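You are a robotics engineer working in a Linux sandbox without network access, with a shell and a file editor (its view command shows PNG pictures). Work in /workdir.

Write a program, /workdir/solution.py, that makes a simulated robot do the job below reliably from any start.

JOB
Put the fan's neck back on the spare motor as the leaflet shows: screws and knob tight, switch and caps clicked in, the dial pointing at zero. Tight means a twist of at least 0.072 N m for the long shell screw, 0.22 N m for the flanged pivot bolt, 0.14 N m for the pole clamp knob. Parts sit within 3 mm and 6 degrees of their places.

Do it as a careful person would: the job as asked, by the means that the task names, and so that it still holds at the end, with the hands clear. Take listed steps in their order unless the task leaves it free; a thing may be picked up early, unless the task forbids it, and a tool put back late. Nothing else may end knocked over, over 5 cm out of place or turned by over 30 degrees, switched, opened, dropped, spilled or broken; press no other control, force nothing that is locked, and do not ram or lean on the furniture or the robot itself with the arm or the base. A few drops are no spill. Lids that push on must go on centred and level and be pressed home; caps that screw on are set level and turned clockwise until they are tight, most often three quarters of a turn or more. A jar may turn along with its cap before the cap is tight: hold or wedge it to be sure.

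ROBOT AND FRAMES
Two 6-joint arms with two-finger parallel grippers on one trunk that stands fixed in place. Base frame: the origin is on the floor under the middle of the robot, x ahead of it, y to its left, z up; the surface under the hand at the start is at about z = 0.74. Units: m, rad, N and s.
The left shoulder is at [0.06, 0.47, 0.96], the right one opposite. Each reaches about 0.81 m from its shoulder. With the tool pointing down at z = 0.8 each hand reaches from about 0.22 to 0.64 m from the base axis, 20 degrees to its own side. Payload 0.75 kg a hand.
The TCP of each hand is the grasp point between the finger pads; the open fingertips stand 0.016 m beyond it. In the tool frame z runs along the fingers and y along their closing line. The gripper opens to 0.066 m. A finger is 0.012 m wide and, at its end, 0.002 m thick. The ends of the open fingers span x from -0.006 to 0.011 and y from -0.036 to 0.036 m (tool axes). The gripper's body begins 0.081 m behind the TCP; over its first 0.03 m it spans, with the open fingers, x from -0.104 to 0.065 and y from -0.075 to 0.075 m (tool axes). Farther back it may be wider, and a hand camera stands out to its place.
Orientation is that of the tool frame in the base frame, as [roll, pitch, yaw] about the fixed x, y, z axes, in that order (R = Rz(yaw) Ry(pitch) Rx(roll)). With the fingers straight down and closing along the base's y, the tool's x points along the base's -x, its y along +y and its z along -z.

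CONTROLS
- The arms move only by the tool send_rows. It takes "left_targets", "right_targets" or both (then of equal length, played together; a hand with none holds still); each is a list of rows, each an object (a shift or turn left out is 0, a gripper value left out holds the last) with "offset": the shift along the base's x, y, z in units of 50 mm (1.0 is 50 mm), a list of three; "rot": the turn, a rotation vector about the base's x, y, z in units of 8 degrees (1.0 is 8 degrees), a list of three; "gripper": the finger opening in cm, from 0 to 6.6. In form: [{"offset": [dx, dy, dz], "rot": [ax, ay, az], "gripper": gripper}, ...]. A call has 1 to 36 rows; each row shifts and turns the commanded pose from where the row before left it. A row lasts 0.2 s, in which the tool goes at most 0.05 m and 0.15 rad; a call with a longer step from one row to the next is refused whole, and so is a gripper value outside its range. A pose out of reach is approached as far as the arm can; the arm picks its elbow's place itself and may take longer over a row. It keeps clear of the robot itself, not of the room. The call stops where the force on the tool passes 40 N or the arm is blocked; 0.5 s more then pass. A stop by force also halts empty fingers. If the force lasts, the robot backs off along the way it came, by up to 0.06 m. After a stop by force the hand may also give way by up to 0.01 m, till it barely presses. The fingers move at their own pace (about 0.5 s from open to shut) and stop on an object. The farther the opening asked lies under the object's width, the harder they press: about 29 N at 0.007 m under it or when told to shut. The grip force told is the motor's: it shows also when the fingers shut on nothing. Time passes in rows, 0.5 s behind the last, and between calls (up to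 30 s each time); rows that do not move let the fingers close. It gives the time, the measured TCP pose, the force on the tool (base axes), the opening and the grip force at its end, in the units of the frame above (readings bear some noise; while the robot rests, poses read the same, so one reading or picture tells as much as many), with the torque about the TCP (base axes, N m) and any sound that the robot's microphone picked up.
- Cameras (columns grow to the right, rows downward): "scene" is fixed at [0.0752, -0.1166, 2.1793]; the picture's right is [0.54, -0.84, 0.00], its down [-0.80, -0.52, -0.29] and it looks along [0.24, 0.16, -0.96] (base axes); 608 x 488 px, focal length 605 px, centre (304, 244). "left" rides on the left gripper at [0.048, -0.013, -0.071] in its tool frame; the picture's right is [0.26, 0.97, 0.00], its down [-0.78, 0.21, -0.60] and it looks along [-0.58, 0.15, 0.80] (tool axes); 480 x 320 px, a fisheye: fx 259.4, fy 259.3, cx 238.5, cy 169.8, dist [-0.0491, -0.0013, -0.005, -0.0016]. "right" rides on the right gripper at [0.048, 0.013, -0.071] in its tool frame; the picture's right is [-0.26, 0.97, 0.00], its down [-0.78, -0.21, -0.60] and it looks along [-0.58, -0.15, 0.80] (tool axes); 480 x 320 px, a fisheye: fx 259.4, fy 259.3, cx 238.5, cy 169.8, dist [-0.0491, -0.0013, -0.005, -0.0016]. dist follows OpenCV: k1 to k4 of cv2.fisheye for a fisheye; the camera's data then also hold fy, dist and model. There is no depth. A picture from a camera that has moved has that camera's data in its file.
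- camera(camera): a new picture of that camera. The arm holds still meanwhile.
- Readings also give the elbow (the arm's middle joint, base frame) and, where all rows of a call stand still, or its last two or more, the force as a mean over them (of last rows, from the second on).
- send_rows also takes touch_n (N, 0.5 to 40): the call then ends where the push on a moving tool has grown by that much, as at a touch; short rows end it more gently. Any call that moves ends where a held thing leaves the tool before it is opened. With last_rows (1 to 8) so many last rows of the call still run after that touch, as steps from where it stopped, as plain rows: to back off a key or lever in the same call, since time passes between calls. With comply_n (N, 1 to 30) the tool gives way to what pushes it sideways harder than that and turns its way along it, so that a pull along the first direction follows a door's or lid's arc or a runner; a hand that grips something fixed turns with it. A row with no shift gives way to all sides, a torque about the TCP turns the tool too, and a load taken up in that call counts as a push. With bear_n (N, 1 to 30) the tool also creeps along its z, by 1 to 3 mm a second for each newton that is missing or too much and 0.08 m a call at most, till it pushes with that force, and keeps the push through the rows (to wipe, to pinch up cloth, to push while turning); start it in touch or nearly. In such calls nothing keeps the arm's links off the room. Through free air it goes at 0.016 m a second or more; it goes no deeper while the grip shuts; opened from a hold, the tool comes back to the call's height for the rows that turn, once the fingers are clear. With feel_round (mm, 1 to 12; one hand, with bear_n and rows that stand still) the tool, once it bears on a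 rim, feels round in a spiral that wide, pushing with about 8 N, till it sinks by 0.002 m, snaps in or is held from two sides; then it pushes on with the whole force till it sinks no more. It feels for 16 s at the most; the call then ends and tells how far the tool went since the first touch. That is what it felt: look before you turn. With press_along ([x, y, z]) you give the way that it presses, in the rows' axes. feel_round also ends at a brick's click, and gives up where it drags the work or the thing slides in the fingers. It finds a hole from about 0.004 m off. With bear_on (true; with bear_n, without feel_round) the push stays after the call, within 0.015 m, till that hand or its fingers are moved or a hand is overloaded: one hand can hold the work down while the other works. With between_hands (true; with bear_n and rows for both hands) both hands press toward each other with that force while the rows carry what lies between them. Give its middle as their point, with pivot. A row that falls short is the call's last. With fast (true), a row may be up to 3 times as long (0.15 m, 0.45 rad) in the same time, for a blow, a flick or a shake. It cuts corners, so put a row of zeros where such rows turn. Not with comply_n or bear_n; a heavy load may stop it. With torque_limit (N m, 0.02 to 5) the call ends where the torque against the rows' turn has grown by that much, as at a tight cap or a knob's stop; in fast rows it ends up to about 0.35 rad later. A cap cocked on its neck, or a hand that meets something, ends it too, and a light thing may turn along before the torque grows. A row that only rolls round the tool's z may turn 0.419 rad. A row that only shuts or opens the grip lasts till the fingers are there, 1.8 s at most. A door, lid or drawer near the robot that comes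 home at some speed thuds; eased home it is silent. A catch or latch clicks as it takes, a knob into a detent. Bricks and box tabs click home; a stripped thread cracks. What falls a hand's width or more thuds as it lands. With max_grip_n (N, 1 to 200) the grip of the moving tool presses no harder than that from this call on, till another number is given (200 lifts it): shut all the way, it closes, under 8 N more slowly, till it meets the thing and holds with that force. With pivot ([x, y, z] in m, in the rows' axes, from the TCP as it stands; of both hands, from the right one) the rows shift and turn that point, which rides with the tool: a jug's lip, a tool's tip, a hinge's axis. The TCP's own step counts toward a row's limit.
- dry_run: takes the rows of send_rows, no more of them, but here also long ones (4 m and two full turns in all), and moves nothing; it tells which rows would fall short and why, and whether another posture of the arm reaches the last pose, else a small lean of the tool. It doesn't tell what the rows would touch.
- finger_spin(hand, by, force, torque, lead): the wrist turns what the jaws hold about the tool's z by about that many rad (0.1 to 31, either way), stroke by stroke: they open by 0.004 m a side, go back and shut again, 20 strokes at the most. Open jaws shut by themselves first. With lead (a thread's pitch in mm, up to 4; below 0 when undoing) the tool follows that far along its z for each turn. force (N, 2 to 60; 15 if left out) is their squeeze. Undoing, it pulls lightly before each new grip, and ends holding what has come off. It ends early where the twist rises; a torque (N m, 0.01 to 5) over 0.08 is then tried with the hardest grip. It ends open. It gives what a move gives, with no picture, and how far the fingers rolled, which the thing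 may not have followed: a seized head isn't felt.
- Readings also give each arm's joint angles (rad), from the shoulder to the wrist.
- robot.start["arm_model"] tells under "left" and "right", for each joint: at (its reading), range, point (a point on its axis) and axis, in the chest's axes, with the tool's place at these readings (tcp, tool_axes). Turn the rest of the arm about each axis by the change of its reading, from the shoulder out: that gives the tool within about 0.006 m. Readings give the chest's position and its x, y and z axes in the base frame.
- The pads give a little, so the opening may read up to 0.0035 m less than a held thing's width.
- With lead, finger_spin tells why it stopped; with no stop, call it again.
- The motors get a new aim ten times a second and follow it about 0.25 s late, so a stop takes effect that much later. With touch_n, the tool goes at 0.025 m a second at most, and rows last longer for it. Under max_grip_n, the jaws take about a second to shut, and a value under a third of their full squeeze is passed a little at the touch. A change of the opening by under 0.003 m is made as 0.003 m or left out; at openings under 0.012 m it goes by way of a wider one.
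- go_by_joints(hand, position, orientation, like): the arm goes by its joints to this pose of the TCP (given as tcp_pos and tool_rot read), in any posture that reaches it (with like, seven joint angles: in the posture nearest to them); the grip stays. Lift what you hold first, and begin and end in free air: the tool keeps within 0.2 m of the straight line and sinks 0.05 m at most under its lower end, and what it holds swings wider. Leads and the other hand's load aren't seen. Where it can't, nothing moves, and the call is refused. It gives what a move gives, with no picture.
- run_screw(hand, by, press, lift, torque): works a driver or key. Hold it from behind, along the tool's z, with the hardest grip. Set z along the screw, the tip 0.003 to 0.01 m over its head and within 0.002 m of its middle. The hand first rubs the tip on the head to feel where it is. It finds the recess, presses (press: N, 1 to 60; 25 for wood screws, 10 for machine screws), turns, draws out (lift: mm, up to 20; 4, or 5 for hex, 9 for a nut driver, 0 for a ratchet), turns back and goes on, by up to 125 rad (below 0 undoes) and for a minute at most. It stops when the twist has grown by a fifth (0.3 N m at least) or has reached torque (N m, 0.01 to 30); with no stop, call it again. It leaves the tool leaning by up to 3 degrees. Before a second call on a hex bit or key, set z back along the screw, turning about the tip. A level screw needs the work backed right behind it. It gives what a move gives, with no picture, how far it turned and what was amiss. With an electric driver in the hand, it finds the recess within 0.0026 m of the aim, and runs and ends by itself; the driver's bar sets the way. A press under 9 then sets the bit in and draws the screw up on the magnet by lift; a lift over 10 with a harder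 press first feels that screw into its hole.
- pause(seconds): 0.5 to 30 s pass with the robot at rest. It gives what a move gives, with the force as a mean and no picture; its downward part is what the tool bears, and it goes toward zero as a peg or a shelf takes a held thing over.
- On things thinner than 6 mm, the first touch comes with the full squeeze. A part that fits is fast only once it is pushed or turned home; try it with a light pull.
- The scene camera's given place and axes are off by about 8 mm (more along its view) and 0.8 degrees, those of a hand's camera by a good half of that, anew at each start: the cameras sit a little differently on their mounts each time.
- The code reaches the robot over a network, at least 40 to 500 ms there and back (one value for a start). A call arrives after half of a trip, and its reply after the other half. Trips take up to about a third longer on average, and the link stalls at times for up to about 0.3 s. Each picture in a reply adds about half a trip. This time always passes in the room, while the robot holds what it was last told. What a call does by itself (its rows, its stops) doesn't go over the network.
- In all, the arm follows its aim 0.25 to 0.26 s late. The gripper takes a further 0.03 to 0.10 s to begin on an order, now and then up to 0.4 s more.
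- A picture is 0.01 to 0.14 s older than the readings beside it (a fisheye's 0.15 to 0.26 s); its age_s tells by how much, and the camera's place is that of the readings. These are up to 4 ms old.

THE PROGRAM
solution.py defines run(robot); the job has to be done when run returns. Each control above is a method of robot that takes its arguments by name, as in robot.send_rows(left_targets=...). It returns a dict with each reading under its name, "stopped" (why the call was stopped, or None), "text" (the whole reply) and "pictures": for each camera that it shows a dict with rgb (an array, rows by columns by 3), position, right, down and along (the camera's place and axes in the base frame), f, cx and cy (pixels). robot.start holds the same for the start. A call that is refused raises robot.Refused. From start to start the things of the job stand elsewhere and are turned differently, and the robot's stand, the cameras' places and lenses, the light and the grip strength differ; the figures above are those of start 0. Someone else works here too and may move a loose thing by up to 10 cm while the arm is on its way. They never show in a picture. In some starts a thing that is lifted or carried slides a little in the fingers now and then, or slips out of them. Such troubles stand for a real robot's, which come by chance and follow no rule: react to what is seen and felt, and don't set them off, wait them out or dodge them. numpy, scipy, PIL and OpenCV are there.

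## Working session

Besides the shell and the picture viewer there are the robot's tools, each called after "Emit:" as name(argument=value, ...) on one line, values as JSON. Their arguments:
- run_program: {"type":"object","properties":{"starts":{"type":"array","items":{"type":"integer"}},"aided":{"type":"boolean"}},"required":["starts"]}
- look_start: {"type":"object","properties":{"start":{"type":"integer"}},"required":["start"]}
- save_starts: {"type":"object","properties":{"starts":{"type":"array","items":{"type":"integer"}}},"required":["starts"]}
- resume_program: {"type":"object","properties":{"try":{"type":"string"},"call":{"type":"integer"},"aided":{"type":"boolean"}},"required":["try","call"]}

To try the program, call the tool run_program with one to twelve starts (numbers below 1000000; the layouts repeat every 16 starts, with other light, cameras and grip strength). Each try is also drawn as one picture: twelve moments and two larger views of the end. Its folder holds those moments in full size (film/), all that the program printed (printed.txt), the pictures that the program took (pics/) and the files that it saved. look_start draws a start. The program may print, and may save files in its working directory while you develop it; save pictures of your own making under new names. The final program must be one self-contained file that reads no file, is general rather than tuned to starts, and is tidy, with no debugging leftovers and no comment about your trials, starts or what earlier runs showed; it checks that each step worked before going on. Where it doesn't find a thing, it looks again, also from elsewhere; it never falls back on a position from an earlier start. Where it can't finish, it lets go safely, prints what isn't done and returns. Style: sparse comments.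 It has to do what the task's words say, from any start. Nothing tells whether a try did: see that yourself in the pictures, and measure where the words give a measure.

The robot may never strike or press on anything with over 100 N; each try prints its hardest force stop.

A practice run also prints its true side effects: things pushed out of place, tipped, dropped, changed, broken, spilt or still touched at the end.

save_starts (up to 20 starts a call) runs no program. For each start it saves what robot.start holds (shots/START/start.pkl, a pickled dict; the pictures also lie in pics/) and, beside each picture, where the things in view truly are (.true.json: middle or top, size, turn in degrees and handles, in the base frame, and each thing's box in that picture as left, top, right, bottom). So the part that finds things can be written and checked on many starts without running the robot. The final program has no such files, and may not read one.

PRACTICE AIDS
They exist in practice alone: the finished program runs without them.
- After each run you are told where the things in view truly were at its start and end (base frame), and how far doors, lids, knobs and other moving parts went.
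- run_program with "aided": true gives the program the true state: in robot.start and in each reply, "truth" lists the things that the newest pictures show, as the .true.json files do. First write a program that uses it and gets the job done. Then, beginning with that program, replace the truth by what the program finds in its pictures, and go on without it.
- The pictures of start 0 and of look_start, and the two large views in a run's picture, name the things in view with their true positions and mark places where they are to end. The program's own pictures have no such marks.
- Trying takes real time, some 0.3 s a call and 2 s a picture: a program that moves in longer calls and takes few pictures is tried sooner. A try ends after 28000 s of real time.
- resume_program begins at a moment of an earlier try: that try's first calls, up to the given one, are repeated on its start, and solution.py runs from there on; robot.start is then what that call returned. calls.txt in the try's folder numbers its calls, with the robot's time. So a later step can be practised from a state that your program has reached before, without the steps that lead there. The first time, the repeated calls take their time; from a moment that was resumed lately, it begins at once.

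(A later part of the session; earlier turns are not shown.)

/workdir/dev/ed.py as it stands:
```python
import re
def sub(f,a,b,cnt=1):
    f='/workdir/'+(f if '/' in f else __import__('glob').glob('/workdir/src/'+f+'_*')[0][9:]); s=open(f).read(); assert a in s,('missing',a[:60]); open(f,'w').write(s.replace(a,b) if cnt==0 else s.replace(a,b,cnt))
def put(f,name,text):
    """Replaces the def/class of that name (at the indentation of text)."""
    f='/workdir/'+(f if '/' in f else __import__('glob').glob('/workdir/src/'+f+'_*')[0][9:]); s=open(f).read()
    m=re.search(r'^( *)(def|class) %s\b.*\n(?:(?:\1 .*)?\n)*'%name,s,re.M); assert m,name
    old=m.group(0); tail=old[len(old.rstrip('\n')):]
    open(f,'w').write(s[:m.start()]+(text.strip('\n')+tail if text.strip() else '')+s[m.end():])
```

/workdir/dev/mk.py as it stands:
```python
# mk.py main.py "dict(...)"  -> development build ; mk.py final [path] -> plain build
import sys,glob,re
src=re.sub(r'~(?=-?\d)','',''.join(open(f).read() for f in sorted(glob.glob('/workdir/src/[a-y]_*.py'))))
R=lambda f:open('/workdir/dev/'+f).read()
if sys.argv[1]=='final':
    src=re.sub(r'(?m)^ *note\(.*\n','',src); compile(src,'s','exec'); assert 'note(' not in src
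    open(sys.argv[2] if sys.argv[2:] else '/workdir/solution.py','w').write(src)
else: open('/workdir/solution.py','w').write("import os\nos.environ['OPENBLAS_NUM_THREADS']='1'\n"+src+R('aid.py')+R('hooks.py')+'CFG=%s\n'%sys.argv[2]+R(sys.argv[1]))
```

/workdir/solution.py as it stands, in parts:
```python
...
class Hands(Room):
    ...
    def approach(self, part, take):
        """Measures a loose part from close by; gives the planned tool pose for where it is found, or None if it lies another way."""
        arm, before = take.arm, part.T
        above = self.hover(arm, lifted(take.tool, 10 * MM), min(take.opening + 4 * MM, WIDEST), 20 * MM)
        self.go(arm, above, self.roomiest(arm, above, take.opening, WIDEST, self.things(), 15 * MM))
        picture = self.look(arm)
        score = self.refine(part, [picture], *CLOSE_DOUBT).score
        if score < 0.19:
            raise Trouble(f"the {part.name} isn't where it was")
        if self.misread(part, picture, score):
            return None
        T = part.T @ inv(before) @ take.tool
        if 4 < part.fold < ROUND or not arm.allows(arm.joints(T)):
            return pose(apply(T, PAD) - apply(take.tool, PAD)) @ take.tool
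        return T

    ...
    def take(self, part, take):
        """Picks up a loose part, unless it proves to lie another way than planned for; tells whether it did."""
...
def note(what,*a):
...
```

```bash
cd /workdir; for s in 15 10; do echo == $s; grep -a "bush\|TROUBLE\|THERE" runs/067_start$s/log.txt | sed -E 's/   [sp] [-0-9., ]+Fz-?[0-9]+;//g' | cut -c1-170 | head -20; done; python - <<'EOF'
import cv2,numpy as np,glob
f=sorted(glob.glob('/workdir/runs/067_start15/ov/*bush*'))[:2]+sorted(glob.glob('/workdir/runs/067_start10/ov/*bush*'))[:13]; ims=[cv2.resize(cv2.imread(x),(220,220)) for x in f]
while len(ims)%5: ims.append(ims[0]*0)
cv2.imwrite('/tmp/a.png',np.vstack([np.hstack(ims[i:i+5]) for i in range(0,len(ims),5)]))
EOF
```

```text
== 15
73 127s seen bush True est-true 0.2,-0.2,-0.7 tilt 0/0 yaw -90/-1.0
73 127s route cord bush 2.80 right via tilt 52 slope -0 w 16 open 23
79 170s refine cord bush n 0 score 0.00 moved 0.0,0.0,0.0 0.0,0.0,0.0 est-true 0.2,-0.2,-0.7 tilt 0/0 yaw -90/-1.0
79 170s TROUBLE the cord bush isn't where it was
93 194s route cord bush 2.80 right via tilt 52 slope -0 w 16 open 23
99 208s refine cord bush n 0 score 0.00 moved 0.0,0.0,0.0 0.0,0.0,0.0 est-true 0.6,-0.2,-0.1 tilt 0/0 yaw -90/-1.0
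99 208s TROUBLE the cord bush isn't where it was
114 244s route cord bush 2.81 right via tilt 53 slope -0 w 16 open 23
120 262s refine cord bush n 0 score 0.00 moved 0.0,0.0,0.0 0.0,0.0,0.0 est-true 0.9,-0.4,0.3 tilt 0/0 yaw -90/-1.0
120 262s TROUBLE the cord bush isn't where it was
134 290s route cord bush 2.81 right via tilt 53 slope -1 w 16 open 23
139 305s refine cord bush n 0 score 0.00 moved 0.0,0.0,0.0 0.0,0.0,0.0 est-true 0.5,-0.4,0.9 tilt 1/0 yaw -90/-1.0
139 305s TROUBLE the cord bush isn't where it was
154 342s THERE est-true 0.9,-0.2,0.2 tilt 1/0 yaw -90/-1.0
== 10
80 179s seen bush True est-true 0.7,0.5,0.2 tilt 0/0 yaw -90/-174.0
80 179s route cord bush 2.01 right via tilt 45 slope -0 w 16 open 23
85 198s refine cord bush n 114 score 0.55 moved -0.1,0.0,-0.0 -0.1,-0.0,0.0 est-true 0.6,0.5,0.2 tilt 0/0 yaw -90/-174.0
97 210s grasp cord bush n 83 score 0.22 moved 0.2,-0.2,-0.2 -0.0,-0.1,-0.0 est-true 0.7,-0.1,0.7 tilt 1/1 yaw -90/-170.0
110 228s refine cord bush n 129 score 0.64 moved -4.8,-3.7,-0.0 -0.0,-0.0,-0.9 est-true -0.0,0.2,-0.0 tilt 90/90 yaw -136/-136.0
110 228s route cord bush 4.16 right direct tilt 45 slope -0 w 16 open 23
114 242s refine cord bush n 189 score 0.56 moved 0.9,-0.7,-0.1 0.2,0.2,0.4 est-true 0.8,-0.5,-0.1 tilt 90/90 yaw -135/-136.0
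123 250s grasp cord bush n 124 score 0.15 moved -0.1,0.0,-0.1 0.1,0.1,-0.1 est-true 0.1,0.7,-0.5 tilt 90/90 yaw -135/-136.0
138 270s refine cord bush n 214 score 0.49 moved -0.1,-0.2,0.0 0.0,-0.0,0.0 est-true 1.0,-0.9,-0.1 tilt 180/180 yaw -45/84.0
138 270s THERE est-true 1.0,-0.9,-0.1 tilt 180/180 yaw -45/84.0
138 270s route cord bush 4.04 right via tilt 45 slope 0 w 16 open 23
141 278s refine cord bush n 211 score 0.58 moved -0.1,0.4,0.0 0.1,-0.3,-0.0 est-true 0.9,-0.5,-0.1 tilt 180/180 yaw -45/84.0
152 288s grasp cord bush n 170 score 0.50 moved -0.2,-0.1,0.3 -0.5,0.3,-0.0 est-true 0.1,0.4,-1.0 tilt 179/179 yaw -45/84.0
165 305s refine cord bush n 193 score 0.52 moved -0.5,2.0,-0.0 -0.0,-0.0,-0.8 est-true -0.3,1.5,-0.0 tilt 90/90 yaw 44/44.0
165 305s route cord bush 2.16 right direct tilt 45 slope -0 w 16 open 23
169 319s refine cord bush n 129 score 0.65 moved 0.8,-1.3,-0.3 0.1,0.1,0.1 est-true 0.5,0.2,-0.3 tilt 90/90 yaw 43/44.0
177 326s grasp cord bush n 80 score 0.13 moved -0.1,0.1,0.2 -0.0,-0.0,0.0 est-true 0.0,1.2,-0.7 tilt 90/92 yaw 44/46.0
189 344s refine cord bush n 150 score 0.54 moved 0.2,-0.6,-0.0 -0.0,-0.0,0.0 est-true 0.8,0.3,-0.1 tilt 0/0 yaw -75/158.0
189 344s THERE est-true 0.8,0.3,-0.1 tilt 0/0 yaw -75/158.0
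```

View /tmp/a.png

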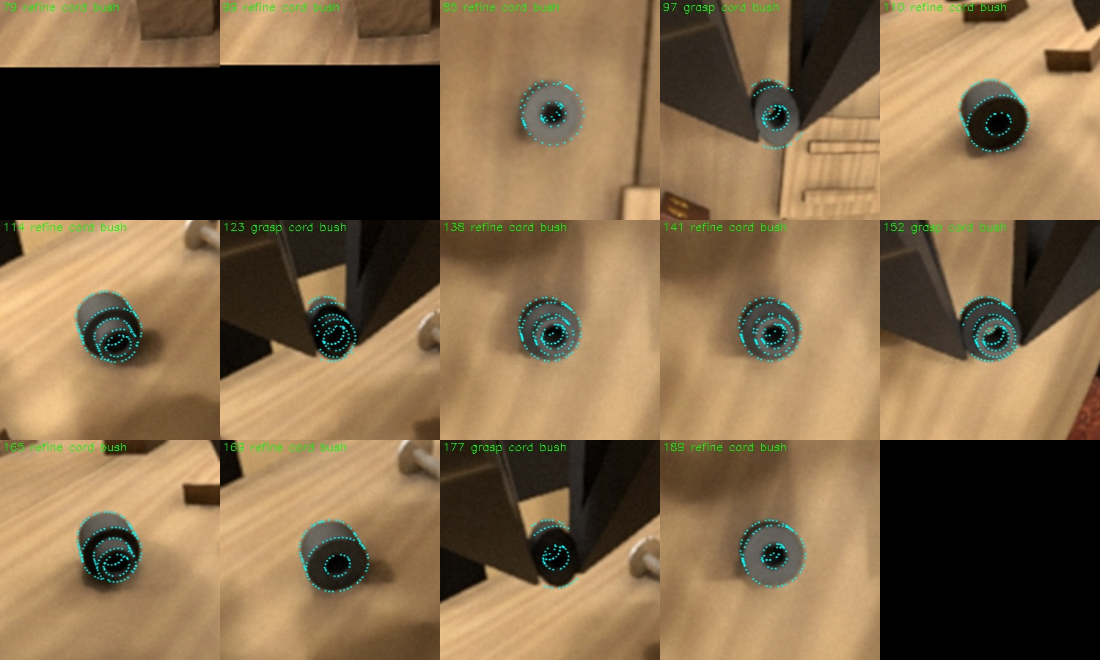

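```bash
cd /workdir/dev; export OMP_NUM_THREADS=1 OPENBLAS_NUM_THREADS=1 PYTHONPATH=.:$PYTHONPATH
python - <<'EOF'
from ed import *
sub('g','''        if score < 0.19:
            raise Trouble''','''        if score < 0.19:
            part.fumbles.append(take.tool)
            raise Trouble''')
EOF
python mk.py final; python unused.py ../solution.py | tail -1; timeout 120 python smoke.py 2>&1 | tail -8; cd ..; cp -r src src_068; cp solution.py final_068.py; awk 'length>150' solution.py | wc -l; diff final_064.py solution.py; grep -c "open(\|pickle\|note(" solution.py
```

```text
2788 lines; longest 149
True 141
True 70
Trouble the right shell screw doesn't get tight 276
True 25
False 21
Trouble the pivot bolt doesn't get tight 509
None 27
Trouble the clamp knob doesn't get tight 365
0
1129c1129
<     `clarity` is how well its edges show, beside those of other parts.
---
>     `clarity` is how well its edges show, beside those of other parts. Held narrower than `squashed`, it is out of shape.
1132c1132
<     def __init__(self, name, shape, fold, colour, pinches, rests=(0,), stays=None, looks=None, disguises=(), slender=False, clarity=1.0):
---
>     def __init__(self, name, shape, fold, colour, pinches, rests=(0,), stays=None, looks=None, disguises=(), slender=False, clarity=1.0, squashed=0):
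1135a1136
>         self.squashed = squashed * MM
1217c1218
<         bush=Part("cord bush", bush_shape(), ROUND, BLACK, pinch(13, 15.8), (0, 90, 180), (0, 90)),
---
>         bush=Part("cord bush", bush_shape(), ROUND, BLACK, pinch(13, 15.8) + pinch(9, 15.8, dislike=4), (0, 90, 180), (0, 90), squashed=12),
1557c1558
<         for grasps, odds in () if part.slender else (((arm.grasp, *guesses), 1.2), (far, 1.4)):
---
>         for grasps, odds in () if part.slender or EMPTY < arm.width < part.squashed else (((arm.grasp, *guesses), 1.2), (far, 1.4)):
1681a1683
>             part.fumbles.append(take.tool)
0
```

Emit:
run_program(starts=[644,624,626,627,629,630,631])

```text
start 644: the program ran to its end; ended at 2220 s after 1335 calls; force stops 0; side effects: none; picture: runs/068_start644/film.png
truly, at the start (base frame, m): toothed tilt ring middle [0.348, -0.101, 0.744], turned -146.0 degrees; lower neck shell middle [0.429, 0.473, 0.757], turned 18.0 degrees; black capacitor middle [0.302, 0.246, 0.755], turned -19.0 degrees; orange terminal block middle [0.466, -0.066, 0.752], turned -158.0 degrees; black pole sleeve middle [0.285, 0.352, 0.756], turned -16.0 degrees; upper neck shell middle [0.46, 0.652, 0.758], turned 91.0 degrees; red fibre washer middle [0.329, -0.028, 0.742], turned -75.0 degrees; rotary speed switch middle [0.483, 0.164, 0.754], turned -4.0 degrees; flanged pivot bolt middle [0.313, 0.07, 0.747], turned -145.0 degrees; grey pivot cap middle [0.411, 0.038, 0.747], turned 62.0 degrees; pointer dial middle [0.399, 0.107, 0.751], turned -79.0 degrees; rubber cord bush middle [0.532, 0.241, 0.749], turned -175.0 degrees; pole clamp knob middle [0.507, 0.113, 0.753], turned -10.0 degrees; yellow cross screwdriver middle [0.519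, -0.025, 0.848], turned 83.0 degrees
truly, at the end (base frame, m): toothed tilt ring middle [0.51, 0.329, 0.802], turned -60.0 degrees; lower neck shell middle [0.429, 0.331, 0.803], turned -91.0 degrees; upper neck shell middle [0.409, 0.332, 0.834], turned -91.0 degrees; long shell screw middle [0.438, 0.366, 0.827], turned -106.0 degrees; grey pivot cap middle [0.51, 0.33, 0.823], turned 122.0 degrees; pointer dial middle [0.438, 0.331, 0.858], turned -91.0 degrees; rubber cord bush middle [0.467, 0.331, 0.856], turned -151.0 degrees; pole clamp knob middle [0.358, 0.333, 0.85], turned 0.0 degrees; black guard pin middle [0.391, -0.61, 0.876], turned -90.0 degrees; new propeller middle [0.368, -0.416, 0.757], turned -40.0 degrees; cracked propeller middle [0.458, -0.729, 0.874], turned -70.0 degrees; small rear guard middle [0.465, -0.72, 0.855], turned -90.0 degrees; small guard nut middle [0.455, -0.72, 0.842], turned -90.0 degrees
The neck is on the motor.

start 624: the program ran to its end; ended at 2026 s after 1437 calls; force stops 0; side effects: none; picture: runs/068_start624/film.png
truly, at the start (base frame, m): toothed tilt ring middle [0.457, -0.153, 0.744], turned -11.0 degrees; lower neck shell middle [0.422, 0.265, 0.757], turned -178.0 degrees; black capacitor middle [0.443, -0.033, 0.755], turned 148.0 degrees; orange terminal block middle [0.651, -0.177, 0.752], turned 129.0 degrees; black pole sleeve middle [0.282, 0.139, 0.756], turned 0.0 degrees; upper neck shell middle [0.369, 0.482, 0.758], turned 23.0 degrees; red fibre washer middle [0.305, -0.096, 0.742], turned -71.0 degrees; rotary speed switch middle [0.507, 0.049, 0.754], turned -71.0 degrees; long shell screw middle [0.555, -0.042, 0.766], turned -90.0 degrees; long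 shell screw middle [0.555, -0.07, 0.766], turned -90.0 degrees; flanged pivot bolt middle [0.441, 0.069, 0.747], turned 49.0 degrees; grey pivot cap middle [0.361, -0.179, 0.747], turned -90.0 degrees; pointer dial middle [0.364, -0.094, 0.751], turned -29.0 degrees; rubber cord bush middle [0.26, -0.222, 0.749], turned -77.0 degrees; pole clamp knob middle [0.555, -0.134, 0.769], turned -90.0 degrees; yellow cross screwdriver middle [0.519, -0.225, 0.848], turned 83.0 degrees
truly, at the end (base frame, m): toothed tilt ring middle [0.51, 0.13, 0.802], turned 91.0 degrees; lower neck shell middle [0.429, 0.131, 0.803], turned -91.0 degrees; upper neck shell middle [0.408, 0.13, 0.834], turned -91.0 degrees; rotary speed switch middle [0.438, 0.131, 0.827], turned -90.0 degrees; long shell screw middle [0.438, 0.166, 0.827], turned -139.0 degrees; grey pivot cap middle [0.51, 0.13, 0.823], turned -15.0 degrees; pointer dial middle [0.438, 0.131, 0.858], turned -91.0 degrees; rubber cord bush middle [0.466, 0.13, 0.856], turned -30.0 degrees; pole clamp knob middle [0.357, 0.131, 0.85], turned 6.0 degrees; new propeller middle [0.368, -0.616, 0.757], turned -40.0 degrees; yellow cross screwdriver middle [0.519, -0.227, 0.848], turned 77.0 degrees; leaflet middle [0.703, 0.499, 0.873], turned -81.0 degrees
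The neck is on the motor.

start 626: the program ran to its end; ended at 1752 s after 1352 calls; force stops 0; side effects: none; picture: runs/068_start626/film.png
truly, at the start (base frame, m): toothed tilt ring middle [0.543, 0.132, 0.744], turned -62.0 degrees; lower neck shell middle [0.484, 0.416, 0.757], turned -75.0 degrees; black capacitor middle [0.344, -0.026, 0.755], turned -145.0 degrees; orange terminal block middle [0.395, -0.008, 0.752], turned 124.0 degrees; black pole sleeve middle [0.338, 0.413, 0.756], turned 9.0 degrees; upper neck shell middle [0.416, 0.599, 0.758], turned 66.0 degrees; red fibre washer middle [0.347, 0.028, 0.742], turned -106.0 degrees; rotary speed switch middle [0.462, 0.123, 0.754], turned -151.0 degrees; long shell screw middle [0.555, 0.058, 0.766], turned -90.0 degrees; long shell screw middle [0.555, 0.03, 0.766], turned -90.0 degrees; grey pivot cap middle [0.447, -0.219, 0.747], turned -53.0 degrees; pointer dial middle [0.474, -0.054, 0.751], turned -176.0 degrees; rubber cord bush middle [0.27, 0.153, 0.749], turned -150.0 degrees; pole clamp knob middle [0.604, -0.101, 0.753], turned -80.0 degrees; yellow cross screwdriver middle [0.519, -0.125, 0.848], turned 83.0 degrees
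truly, at the end (base frame, m): toothed tilt ring middle [0.51, 0.23, 0.802], turned -62.0 degrees; lower neck shell middle [0.429, 0.231, 0.803], turned -90.0 degrees; black pole sleeve middle [0.363, 0.231, 0.816], turned 90.0 degrees; upper neck shell middle [0.408, 0.231, 0.834], turned -90.0 degrees; long shell screw middle [0.438, 0.266, 0.827], turned -90.0 degrees; grey pivot cap middle [0.51, 0.23, 0.823], turned 36.0 degrees; pointer dial middle [0.438, 0.231, 0.858], turned -89.0 degrees; rubber cord bush middle [0.466, 0.231, 0.856], turned -120.0 degrees; pole clamp knob middle [0.357, 0.23, 0.85], turned 46.0 degrees; new propeller middle [0.368, -0.516, 0.757], turned -40.0 degrees; cracked propeller middle [0.458, -0.829, 0.874], turned -70.0 degrees; small rear guard middle [0.465, -0.82, 0.855], turned -90.0 degrees; small guard nut middle [0.455, -0.82, 0.842], turned -90.0 degrees; yellow cross screwdriver middle [0.519, -0.126, 0.848], turned 86.0 degrees
The neck is on the motor.

start 627: the program ran to its end; ended at 4467 s after 4044 calls; force stops 1, the hardest at 40 N; side effects: none; picture: runs/068_start627/film.png
truly, at the start (base frame, m): toothed tilt ring middle [0.46, -0.199, 0.744], turned -86.0 degrees; lower neck shell middle [0.344, 0.428, 0.757], turned 116.0 degrees; black capacitor middle [0.279, 0.221, 0.755], turned -24.0 degrees; orange terminal block middle [0.409, 0.213, 0.752], turned -40.0 degrees; black pole sleeve middle [0.391, 0.043, 0.756], turned -176.0 degrees; upper neck shell middle [0.313, 0.626, 0.758], turned 71.0 degrees; red fibre washer middle [0.23, 0.034, 0.742], turned -117.0 degrees; rotary speed switch middle [0.426, 0.125, 0.754], turned 141.0 degrees; long shell screw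 middle [0.505, 0.108, 0.766], turned -90.0 degrees; long shell screw middle [0.505, 0.08, 0.766], turned -90.0 degrees; flanged pivot bolt middle [0.525, -0.015, 0.747], turned -140.0 degrees; grey pivot cap middle [0.384, -0.057, 0.747], turned -66.0 degrees; pointer dial middle [0.46, 0.033, 0.751], turned -77.0 degrees; rubber cord bush middle [0.297, 0.071, 0.749], turned 103.0 degrees; pole clamp knob middle [0.587, 0.036, 0.753], turned -15.0 degrees; yellow cross screwdriver middle [0.469, -0.075, 0.848], turned 83.0 degrees
truly, at the end (base frame, m): toothed tilt ring middle [0.46, 0.279, 0.802], turned 3.0 degrees; lower neck shell middle [0.379, 0.279, 0.803], turned -89.0 degrees; black pole sleeve middle [0.315, 0.278, 0.815], turned 91.0 degrees; upper neck shell middle [0.358, 0.278, 0.834], turned -89.0 degrees; red fibre washer middle [0.454, 0.278, 0.821], turned -54.0 degrees; rotary speed switch middle [0.387, 0.279, 0.827], turned -90.0 degrees; long shell screw middle [0.387, 0.314, 0.827], turned -91.0 degrees; long shell screw middle [0.388, 0.244, 0.827], turned -102.0 degrees; grey pivot cap middle [0.458, 0.278, 0.827], turned 105.0 degrees; pointer dial middle [0.46, 0.033, 0.751], turned -77.0 degrees; rubber cord bush middle [0.416, 0.279, 0.856], turned 133.0 degrees; pole clamp knob middle [0.587, 0.036, 0.753], turned -15.0 degrees; new propeller middle [0.318, -0.466, 0.757], turned -40.0 degrees; cracked propeller middle [0.408, -0.779, 0.874], turned -70.0 degrees; small rear guard middle [0.415, -0.77, 0.855], turned -90.0 degrees; leaflet middle [0.613, 0.643, 0.873], turned -92.0 degrees
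Stopped: the pivot cap sits in its place but doesn't click. Not done: pivot cap, clamp knob, dial.

start 629: the program ran to its end; ended at 1859 s after 1449 calls; force stops 0; side effects: none; picture: runs/068_start629/film.png
truly, at the start (base frame, m): toothed tilt ring middle [0.304, -0.081, 0.744], turned 172.0 degrees; lower neck shell middle [0.396, 0.304, 0.757], turned -92.0 degrees; black capacitor middle [0.427, -0.306, 0.755], turned 100.0 degrees; orange terminal block middle [0.515, 0.048, 0.752], turned 177.0 degrees; black pole sleeve middle [0.31, 0.212, 0.756], turned 105.0 degrees; upper neck shell middle [0.43, 0.453, 0.758], turned 58.0 degrees; red fibre washer middle [0.322, -0.14, 0.747], turned -113.0 degrees; rotary speed switch middle [0.474, -0.047, 0.754], turned 62.0 degrees; flanged pivot bolt middle [0.376, 0.124, 0.757], turned -104.0 degrees; grey pivot cap middle [0.399, -0.101, 0.747], turned -168.0 degrees; pointer dial middle [0.435, -0.234, 0.751], turned -80.0 degrees; rubber cord bush middle [0.483, -0.139, 0.749], turned -112.0 degrees; pole clamp knob middle [0.632, -0.196, 0.753], turned 147.0 degrees; yellow cross screwdriver middle [0.519, -0.225, 0.848], turned 83.0 degrees
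truly, at the end (base frame, m): toothed tilt ring middle [0.51, 0.13, 0.802], turned -113.0 degrees; lower neck shell middle [0.429, 0.131, 0.803], turned -91.0 degrees; upper neck shell middle [0.408, 0.131, 0.834], turned -91.0 degrees; long shell screw middle [0.438, 0.166, 0.827], turned -136.0 degrees; grey pivot cap middle [0.51, 0.13, 0.823], turned -107.0 degrees; pointer dial middle [0.437, 0.131, 0.858], turned -91.0 degrees; rubber cord bush middle [0.466, 0.13, 0.856], turned -52.0 degrees; pole clamp knob middle [0.357, 0.132, 0.85], turned 133.0 degrees; new propeller middle [0.368, -0.616, 0.757], turned -40.0 degrees; yellow cross screwdriver middle [0.519, -0.226, 0.848], turned 76.0 degrees; black guard pin middle [0.391, -0.81, 0.876], turned -90.0 degrees
The neck is on the motor.

start 630: the program ran to its end; ended at 2492 s after 1489 calls; force stops 0; side effects: none; picture: runs/068_start630/film.png
truly, at the start (base frame, m): toothed tilt ring middle [0.316, 0.069, 0.744], turned -115.0 degrees; lower neck shell middle [0.373, 0.45, 0.757], turned 99.0 degrees; black capacitor middle [0.268, 0.267, 0.755], turned -115.0 degrees; orange terminal block middle [0.455, -0.203, 0.752], turned 57.0 degrees; black pole sleeve middle [0.525, 0.158, 0.756], turned -43.0 degrees; upper neck shell middle [0.394, 0.613, 0.758], turned -6.0 degrees; red fibre washer middle [0.229, 0.063, 0.742], turned -56.0 degrees; rotary speed switch middle [0.416, 0.143, 0.754], turned -143.0 degrees; long shell screw middle [0.505, 0.108, 0.766], turned -90.0 degrees; long shell screw middle [0.505, 0.08, 0.766], turned -90.0 degrees; flanged pivot bolt middle [0.514, -0.055, 0.747], turned -165.0 degrees; grey pivot cap middle [0.362, -0.182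, 0.747], turned 143.0 degrees; pointer dial middle [0.409, 0.031, 0.751], turned -112.0 degrees; rubber cord bush middle [0.297, 0.158, 0.755], turned 26.0 degrees; pole clamp knob middle [0.443, 0.028, 0.759], turned -131.0 degrees; yellow cross screwdriver middle [0.469, -0.075, 0.848], turned 83.0 degrees
truly, at the end (base frame, m): toothed tilt ring middle [0.46, 0.28, 0.802], turned -56.0 degrees; lower neck shell middle [0.379, 0.281, 0.803], turned -91.0 degrees; upper neck shell middle [0.358, 0.281, 0.834], turned -91.0 degrees; long shell screw middle [0.388, 0.316, 0.827], turned -90.0 degrees; grey pivot cap middle [0.46, 0.28, 0.823], turned -142.0 degrees; pointer dial middle [0.388, 0.281, 0.858], turned -91.0 degrees; rubber cord bush middle [0.416, 0.28, 0.856], turned 55.0 degrees; pole clamp knob middle [0.307, 0.282, 0.85], turned -46.0 degrees; new propeller middle [0.318, -0.466, 0.757], turned -40.0 degrees; cracked propeller middle [0.408, -0.779, 0.874], turned -70.0 degrees; small rear guard middle [0.415, -0.77, 0.855], turned -90.0 degrees; small guard nut middle [0.405, -0.77, 0.842], turned -90.0 degrees; black guard pin middle [0.532, -0.77, 0.876], turned -90.0 degrees; leaflet middle [0.656, 0.647, 0.873], turned -102.0 degrees
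The neck is on the motor.

start 631: the program ran to its end; ended at 2982 s after 1808 calls; force stops 0; side effects: none; picture: runs/068_start631/film.png
truly, at the start (base frame, m): toothed tilt ring middle [0.298, 0.03, 0.744], turned -64.0 degrees; lower neck shell middle [0.411, 0.389, 0.757], turned 90.0 degrees; black capacitor middle [0.454, -0.03, 0.755], turned -50.0 degrees; orange terminal block middle [0.441, 0.087, 0.752], turned 76.0 degrees; black pole sleeve middle [0.396, 0.021, 0.756], turned 86.0 degrees; upper neck shell middle [0.438, 0.626, 0.758], turned -145.0 degrees; red fibre washer middle [0.271, -0.096, 0.742], turned -62.0 degrees; rotary speed switch middle [0.518, 0.112, 0.754], turned 90.0 degrees; long shell screw middle [0.555, 0.058, 0.766], turned -90.0 degrees; long shell screw middle [0.555, 0.03, 0.766], turned -90.0 degrees; flanged pivot bolt middle [0.408, 0.102, 0.755], turned -7.0 degrees; grey pivot cap middle [0.361, -0.043, 0.747], turned -80.0 degrees; pointer dial middle [0.458, -0.167, 0.751], turned 2.0 degrees; rubber cord bush middle [0.289, 0.131, 0.749], turned -165.0 degrees; pole clamp knob middle [0.644, -0.033, 0.753], turned 115.0 degrees; yellow cross screwdriver middle [0.519, -0.125, 0.848], turned 83.0 degrees
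truly, at the end (base frame, m): toothed tilt ring middle [0.51, 0.229, 0.802], turned -3.0 degrees; lower neck shell middle [0.429, 0.231, 0.803], turned -91.0 degrees; black pole sleeve middle [0.364, 0.233, 0.816], turned 89.0 degrees; upper neck shell middle [0.408, 0.232, 0.834], turned -91.0 degrees; long shell screw middle [0.438, 0.266, 0.827], turned -90.0 degrees; grey pivot cap middle [0.51, 0.23, 0.823], turned -33.0 degrees; pointer dial middle [0.438, 0.231, 0.858], turned -92.0 degrees; rubber cord bush middle [0.466, 0.23, 0.856], turned -140.0 degrees; pole clamp knob middle [0.357, 0.233, 0.85], turned -180.0 degrees; new propeller middle [0.368, -0.516, 0.757], turned -40.0 degrees; black guard pin middle [0.392, -0.71, 0.876], turned -90.0 degrees; cracked propeller middle [0.459, -0.829, 0.874], turned -70.0 degrees; small rear guard middle [0.465, -0.82, 0.855], turned -90.0 degrees; small guard nut middle [0.455, -0.82, 0.842], turned -90.0 degrees; yellow cross screwdriver middle [0.519, -0.125, 0.848], turned 81.0 degrees
The neck is on the motor.
```

```bash
cd /workdir; ls runs/068_start627/pics | grep png | sort -n | awk -F_ '$1>850' | sed 's/.png//; s/_left/L/; s/_right/R/' | tr '\n' ' ' | cut -c1-2200; echo; grep -v "send_rows$\|go_by_joints$\|camera$" runs/068_start627/calls.txt | head; cat src/i_driver.py | sed -n 1,400p | grep -n "def twirl" -A42
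```

```text
862L 886L 898L 927L 930L 933R 941R 946R 967R 972L 982L 985L 1005L 1011R 1024R 1027R 1030L 1041L 1046L 1049R 1071R 1082R 1087L 1090R 1096R 1101R 1115R 1118R 1127R 1139R 1144L 1152L 1156L 1165L 1176L 1192L 1204L 1219L 1229L 1245L 1254L 1268L 1282L 1302L 1307L 1490R 1509R 1512R 1515L 1525L 1530L 1542L 1578L 1583L 1604L 1607L 1629L 1640L 1671L 1676L 1697L 1702L 1725L 1732L 1764L 1769L 1789L 1799L 1826L 1829L 1852L 1857L 1880L 1883L 1903L 1906L 1935L 1947L 1965L 1968L 1994L 2000L 2022L 2025L 2045L 2050L 2071L 2076L 2101L 2106L 2128L 2131R 2138R 2143R 2146L 2156L 2161L 2164L 2183L 2195L 2221L 2224L 2245L 2248L 2275L 2283L 2309L 2312L 2337L 2349L 2375L 2378L 2396L 2401L 2422L 2426L 2454L 2459L 2481L 2485L 2506L 2515L 2538L 2551L 2576L 2580L 2607L 2613L 2638L 2643L 2663L 2666R 2677R 2682R 2685L 2692L 2698L 2710L 2737L 2749L 2769L 2774L 2795L 2799L 2823L 2830L 2852L 2855L 2880L 2884L 2910L 2919L 2943L 2946L 2967L 2970L 2994L 3006L 3029L 3033L 3056L 3059L 3087L 3099L 3123L 3133L 3163L 3167L 3188L 3197L 3225L 3234L 3256L 3263L 3282L 3285L 3307L 3311L 3334L 3337L 3363L 3372L 3390L 3394L 3418L 3421L 3440L 3451L 3471L 3478L 3498L 3501R 3508R 3513R 3516R 3519R 3522R 3525L 3532L 3537L 3543L 3567L 3573L 3595L 3601L 3623L 3626L 3629R 3634R 3639R 3653R 3658L 3666L 3669L 3687L 3695L 3698L 3706L 3727L 3730L 3733L 3736L 3749L 3752L 3762L 3773L 3786L 3796L 3814L 3829L 3838L 3848L 3859L 3867L 3885L 3914L 3917L 3924L 3927L 3944L 3952L 3961L 3969L 3978L 3998L 4001L 4004L 4008L 4021L 4024L 4033L 4045L 4066L 4069L 4072L 4075L 4082L 4085L 4095L 4102L 

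238:    def twirl(self, key):
239-        """Runs a fastener in with the fingers. What they leave of a screw's turns falls to the screwdriver."""
240-        part, thread, empty = self.parts[key], SEATS[key].thread, 0
241-        note("snapshot", "turn_" + key)
242-        arm, T = self.stance(apply(self.seat_of(key), EZ * thread.level), hover=22 * MM, roll=-SWING)
243-        self.go(arm, lifted(T, 22 * MM), thread.opening)
244-        self.check_seat(arm, key)
245-        part.T = self.seat_of(key)
246-        T = pose(apply(part.T, EZ * thread.level) - apply(T, TIP)) @ T
247-        if part.slender:
248-            self.unhook(arm, T, thread)
249-        for strokes_left in range(19, -1, -1):
250-            felt = self.pinch_head(arm, lifted(T, -empty * MM), thread, thread.proud(part.wound))
251-            empty = 0 if felt else empty + 1
252-            done = felt and self.turn_head(arm, part, thread)
253-            if done or empty > 3 or not strokes_left:
254-                break
255-            arm.grip(thread.opening)
256-            if thread.flanged:
257-                arm.rise(4 * MM, TIP)
258-            if felt:
259-                arm.roll(arm.joints(T)[5] - arm.q[5])
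260-        arm.nudge(np.zeros(6), relax=True)
261-        self.withdraw(arm)
262-        if not part.wound and thread.flanged:
263-            return self.confirm(arm, key)
264-        if not part.wound:
265-            part.T, part.fitted = None, False
266-            raise Trouble(f"the {part.name} isn't in its hole")
267-        if not (done or thread.head):
268-            raise Trouble(f"the {part.name} doesn't get tight")
269-        return True
```

View /workdir/runs/068_start627/film.png

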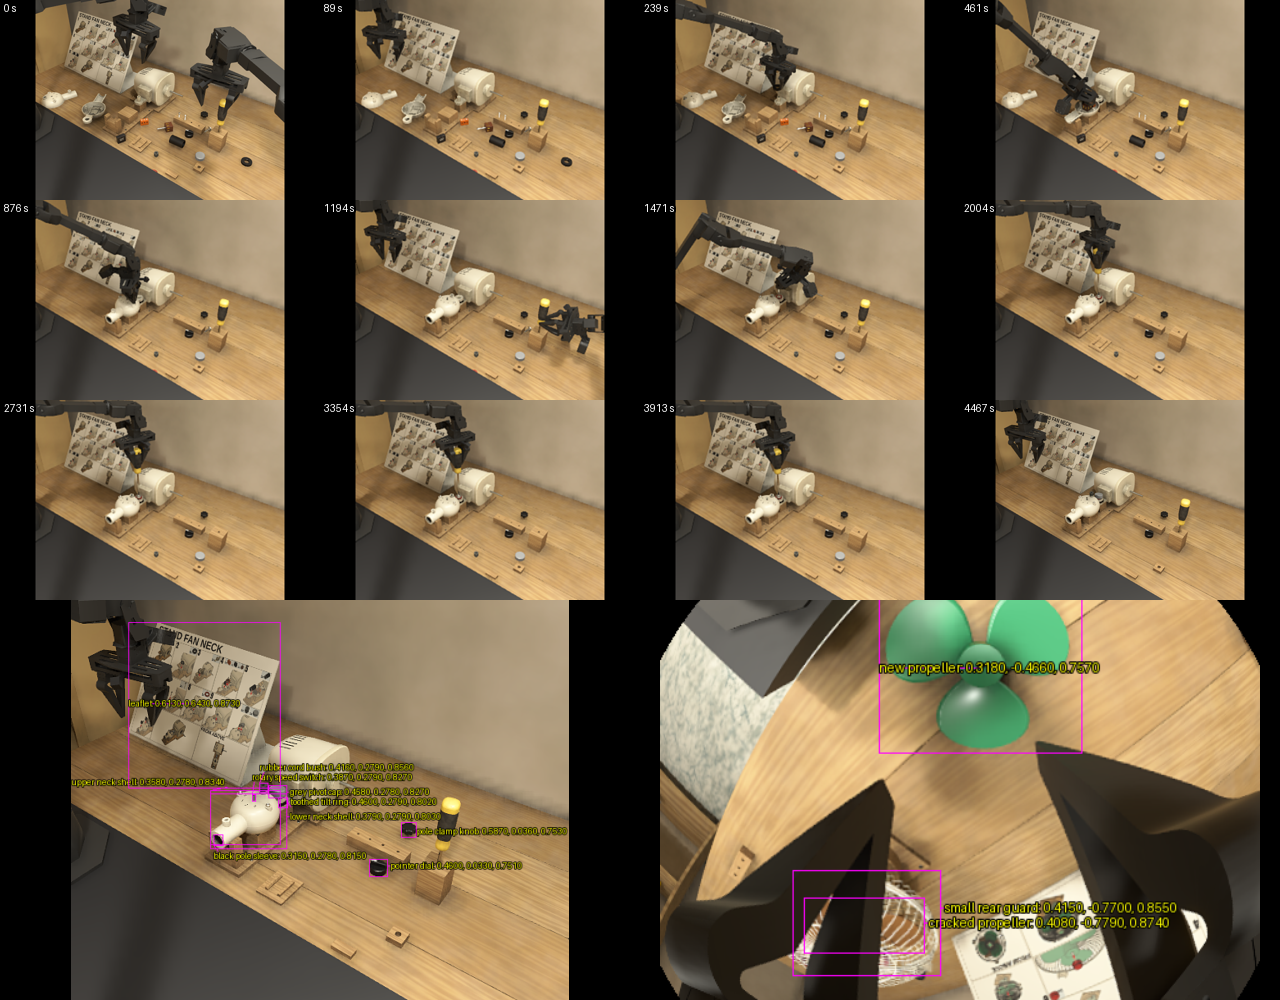

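```bash
cd /workdir; python - <<'EOF'
import cv2,numpy as np,glob
ims=[]
for n in (1082,1087,1090,1096,1101,1115,1118,1127,1139,1144,1152,1156,1165,1176,1192,1204,1219,1229,1245,1254,1268,1282,1302,1307,1530,2100+1,3623,3927):
    f=glob.glob('/workdir/runs/068_start627/pics/%d_*.png'%n)[0]; im=cv2.imread(f)[::-1,::-1][110:320,130:370].copy(); cv2.putText(im,f.split('/')[-1][:-4],(3,14),0,0.5,(0,255,0),1); ims.append(im)
cv2.imwrite('/tmp/a.png',np.vstack([np.hstack(ims[i:i+7]) for i in range(0,28,7)]))
EOF
grep -n "def drive" -A48 src/i_driver.py | cut -c1-170 | head -64
```

```text
175:    def drive(self, key):
176-        """Tightens a screw with the screwdriver, which is taken afresh once it has turned askew in the fingers."""
177-        part, thread, misses = self.parts[key], SEATS[key].thread, 0
178-        part.T = lifted(self.seat_of(key), thread.proud(part.wound))
179-        for _ in range(14 + int(2 * max(thread.turns - part.wound, 0))):
180-            arm = self.wield_driver()
181-            if angle(arm.grasp[:3, 2], -EZ) > 7:
182-                self.pass_right()
183-                self.pass_left()
184-            engaged, tight = self.press_and_turn(arm, key, 1.3 * peck(misses))
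185-            misses += not engaged
186-            if tight:
187-                self.check_seat(arm, key)
188-                return True
189-        raise Trouble(f"the {part.name} doesn't get tight")
190-
191-    def draw_bit(self, arm, tip):
192-        """Under a twist the bit wedges in the recess and lifts the work, so it is unwound and wiggled on its way out."""
193-        arm.roll(-0.05 - max(arm.twist(), 0) / ROLL_STIFFNESS, tip)
194-        arm.nudge(np.zeros(6), relax=True)
195-        arm.rise(3 * MM, tip)
196-        note("shot", arm, self.driver)
197-        for by in (0.05, -0.05):
198-            arm.roll(by, tip)
199-        arm.rise(10 * MM, tip)
200-
201-    def pinch_head(self, arm, T, thread, proud):
202-        """Shuts the fingertips on a fastener's head. They stand on its flange if it has one, which gives them the most of a low head."""
203-        T = lifted(T, proud if thread.flanged else proud / 2)
204-        if arm.height(T, TIP) > 9 * MM or angle(arm.tool[:3, 2], T[:3, 2]) > 3:
205-            self.come_down(arm, T, (1 + 3 * thread.flanged) * MM, TIP, thread.opening, 1.5 * MM)
206-        if thread.flanged:
207-            arm.settle(T, TIP, 1.1 * MM)
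208-            arm.dip(lifted(T, -2 * MM), TIP, 2)
209-        else:
210-            arm.settle(T, TIP, 1.1 * MM, 0.6 * MM + 0.1 * proud)
211-            arm.nudge(np.zeros(6), relax=True)
212-        arm.grip(0)
213-        note("stroke", arm, TIP)
214-        return arm.width > EMPTY
215-
216-    def unhook(self, arm, T, thread):
217-        """Stirs a screw that has caught on the rim of its thread, till it sinks out of the fingers' reach."""
218-        for tries in range(10):
219-            if not self.pinch_head(arm, pose(peck(2 * tries) / 2 + EZ * (thread.proud(0) + 4 * MM)) @ T, thread, 0):
220-                break
221-            with contextlib.suppress(Trouble):
222-                arm.roll(SWING)
223-            arm.grip(thread.opening)
```

View /tmp/a.png

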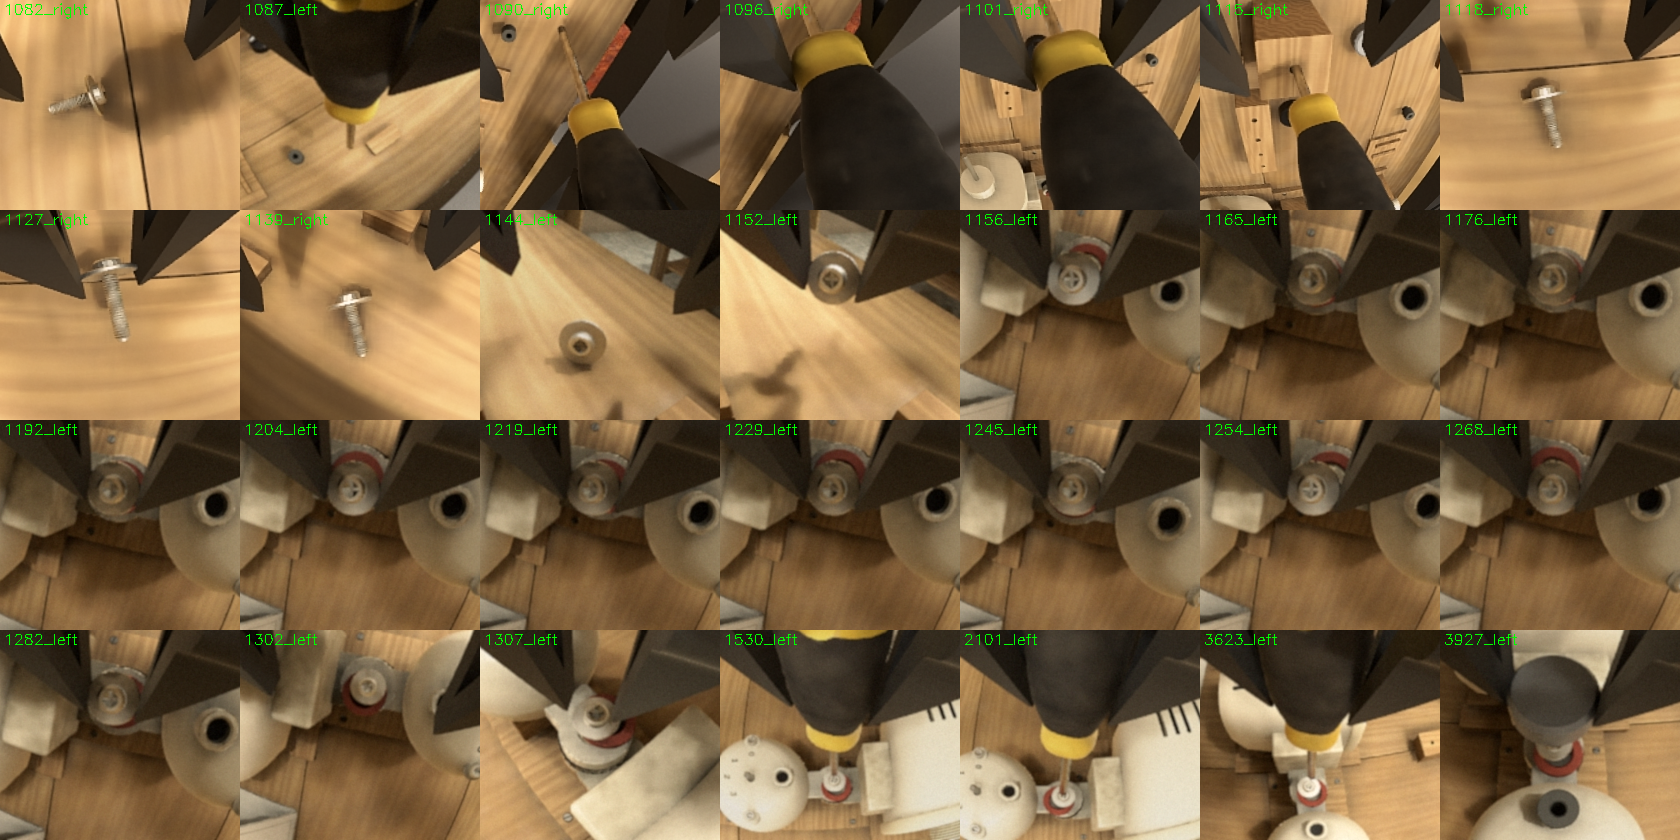

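Emit:
run_program(starts=[632,668,637])

```text
start 632: the program ran to its end; ended at 2027 s after 1457 calls; force stops 0; side effects: none; picture: runs/069_start632/film.png
truly, at the start (base frame, m): toothed tilt ring middle [0.298, -0.193, 0.744], turned -39.0 degrees; lower neck shell middle [0.359, 0.344, 0.757], turned 55.0 degrees; black capacitor middle [0.509, 0.315, 0.755], turned -6.0 degrees; orange terminal block middle [0.44, -0.035, 0.752], turned 152.0 degrees; black pole sleeve middle [0.622, 0.04, 0.756], turned 44.0 degrees; upper neck shell middle [0.349, 0.564, 0.758], turned 127.0 degrees; red fibre washer middle [0.266, -0.04, 0.742], turned -85.0 degrees; rotary speed switch middle [0.474, 0.119, 0.754], turned 52.0 degrees; long shell screw middle [0.555, 0.058, 0.766], turned -90.0 degrees; long shell screw middle [0.555, 0.03, 0.766], turned -90.0 degrees; flanged pivot bolt middle [0.317, -0.027, 0.747], turned 148.0 degrees; grey pivot cap middle [0.38, 0.023, 0.747], turned -152.0 degrees; pointer dial middle [0.531, -0.202, 0.751], turned -5.0 degrees; rubber cord bush middle [0.308, 0.013, 0.749], turned -105.0 degrees; pole clamp knob middle [0.497, -0.057, 0.753], turned 174.0 degrees; yellow cross screwdriver middle [0.519, -0.125, 0.848], turned 83.0 degrees
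truly, at the end (base frame, m): toothed tilt ring middle [0.51, 0.231, 0.802], turned 20.0 degrees; lower neck shell middle [0.429, 0.231, 0.803], turned -91.0 degrees; black pole sleeve middle [0.365, 0.232, 0.816], turned -91.0 degrees; upper neck shell middle [0.408, 0.231, 0.834], turned -91.0 degrees; long shell screw middle [0.438, 0.266, 0.827], turned -93.0 degrees; grey pivot cap middle [0.51, 0.23, 0.823], turned -92.0 degrees; pointer dial middle [0.438, 0.231, 0.858], turned -90.0 degrees; rubber cord bush middle [0.466, 0.23, 0.856], turned -81.0 degrees; pole clamp knob middle [0.357, 0.232, 0.85], turned -88.0 degrees; new propeller middle [0.368, -0.516, 0.757], turned -40.0 degrees; black guard pin middle [0.392, -0.71, 0.876], turned -90.0 degrees; cracked propeller middle [0.459, -0.829, 0.874], turned -70.0 degrees; small rear guard middle [0.465, -0.82, 0.855], turned -90.0 degrees; small guard nut middle [0.455, -0.82, 0.842], turned -90.0 degrees; yellow cross screwdriver middle [0.519, -0.122, 0.848], turned 92.0 degrees; leaflet middle [0.674, 0.61, 0.873], turned -96.0 degrees
The neck is on the motor.

start 668: the program ran to its end; ended at 2587 s after 1639 calls; force stops 0; side effects: none; picture: runs/069_start668/film.png
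truly, at the start (base frame, m): toothed tilt ring middle [0.296, -0.024, 0.744], turned 44.0 degrees; lower neck shell middle [0.416, 0.333, 0.757], turned -118.0 degrees; black capacitor middle [0.49, -0.031, 0.755], turned -98.0 degrees; orange terminal block middle [0.303, 0.2, 0.752], turned 54.0 degrees; black pole sleeve middle [0.628, 0.032, 0.756], turned -171.0 degrees; upper neck shell middle [0.361, 0.579, 0.758], turned -83.0 degrees; red fibre washer middle [0.38, -0.013, 0.742], turned -93.0 degrees; rotary speed switch middle [0.498, 0.118, 0.754], turned 153.0 degrees; flanged pivot bolt middle [0.321, 0.035, 0.749], turned -100.0 degrees; grey pivot cap middle [0.442, -0.158, 0.747], turned -41.0 degrees; pointer dial middle [0.404, -0.072, 0.751], turned -119.0 degrees; rubber cord bush middle [0.403, -0.266, 0.749], turned -106.0 degrees; pole clamp knob middle [0.638, -0.11, 0.753], turned -64.0 degrees; yellow cross screwdriver middle [0.519, -0.175, 0.848], turned 83.0 degrees
truly, at the end (base frame, m): toothed tilt ring middle [0.509, 0.18, 0.802], turned 104.0 degrees; lower neck shell middle [0.429, 0.181, 0.803], turned -91.0 degrees; upper neck shell middle [0.409, 0.18, 0.834], turned -91.0 degrees; long shell screw middle [0.439, 0.216, 0.827], turned -122.0 degrees; grey pivot cap middle [0.51, 0.18, 0.823], turned 53.0 degrees; pointer dial middle [0.438, 0.181, 0.858], turned -90.0 degrees; rubber cord bush middle [0.467, 0.18, 0.856], turned -46.0 degrees; pole clamp knob middle [0.358, 0.181, 0.85], turned -87.0 degrees; new propeller middle [0.368, -0.566, 0.757], turned -40.0 degrees; black guard pin middle [0.391, -0.76, 0.876], turned -90.0 degrees; yellow cross screwdriver middle [0.519, -0.175, 0.848], turned 86.0 degrees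; leaflet middle [0.656, 0.563, 0.873], turned -88.0 degrees; cracked propeller middle [0.458, -0.879, 0.874], turned -70.0 degrees
The neck is on the motor.

start 637: the program ran to its end; ended at 2320 s after 1638 calls; force stops 0; side effects: none; picture: runs/069_start637/film.png
truly, at the start (base frame, m): toothed tilt ring middle [0.695, -0.307, 0.744], turned -5.0 degrees; lower neck shell middle [0.494, 0.167, 0.757], turned -82.0 degrees; black capacitor middle [0.384, -0.395, 0.755], turned 152.0 degrees; orange terminal block middle [0.328, 0.12, 0.752], turned 139.0 degrees; black pole sleeve middle [0.663, -0.205, 0.756], turned -48.0 degrees; upper neck shell middle [0.404, 0.382, 0.758], turned 144.0 degrees; red fibre washer middle [0.334, -0.329, 0.742], turned -103.0 degrees; rotary speed switch middle [0.484, -0.085, 0.754], turned -2.0 degrees; flanged pivot bolt middle [0.66, -0.267, 0.747], turned -81.0 degrees; grey pivot cap middle [0.385, -0.244, 0.747], turned 70.0 degrees; pointer dial middle [0.5, -0.264, 0.751], turned 38.0 degrees; rubber cord bush middle [0.521, -0.136, 0.749], turned 126.0 degrees; pole clamp knob middle [0.482, -0.19, 0.753], turned 154.0 degrees; yellow cross screwdriver middle [0.519, -0.325, 0.848], turned 83.0 degrees
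truly, at the end (base frame, m): toothed tilt ring middle [0.51, 0.03, 0.802], turned -22.0 degrees; lower neck shell middle [0.429, 0.032, 0.803], turned -91.0 degrees; upper neck shell middle [0.409, 0.032, 0.834], turned -91.0 degrees; rotary speed switch middle [0.438, 0.031, 0.827], turned -91.0 degrees; long shell screw middle [0.439, 0.066, 0.827], turned -52.0 degrees; long shell screw middle [0.438, -0.004, 0.827], turned -110.0 degrees; grey pivot cap middle [0.51, 0.03, 0.823], turned -36.0 degrees; pointer dial middle [0.438, 0.031, 0.858], turned -90.0 degrees; rubber cord bush middle [0.467, 0.031, 0.856], turned 171.0 degrees; pole clamp knob middle [0.358, 0.032, 0.85], turned 179.0 degrees; yellow cross screwdriver middle [0.519, -0.326, 0.848], turned 72.0 degrees; new propeller middle [0.368, -0.716, 0.757], turned -40.0 degrees
The neck is on the motor.
```

```bash
cd /workdir; cmp solution.py runs/069_start637/solution.py && cmp solution.py runs/068_start644/solution.py && echo same file; python - <<'EOF'
import cv2,numpy as np
ims=[cv2.imread('/workdir/runs/%s/film.png'%r)[600:,70:570] for r in ('068_start644','068_start624','068_start626','068_start629','068_start630','068_start631','069_start632','069_start668','069_start637')]
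cv2.imwrite('/tmp/a.png',np.vstack([np.hstack(ims[i:i+3]) for i in (0,3,6)]))
EOF
```

```text
same file
```

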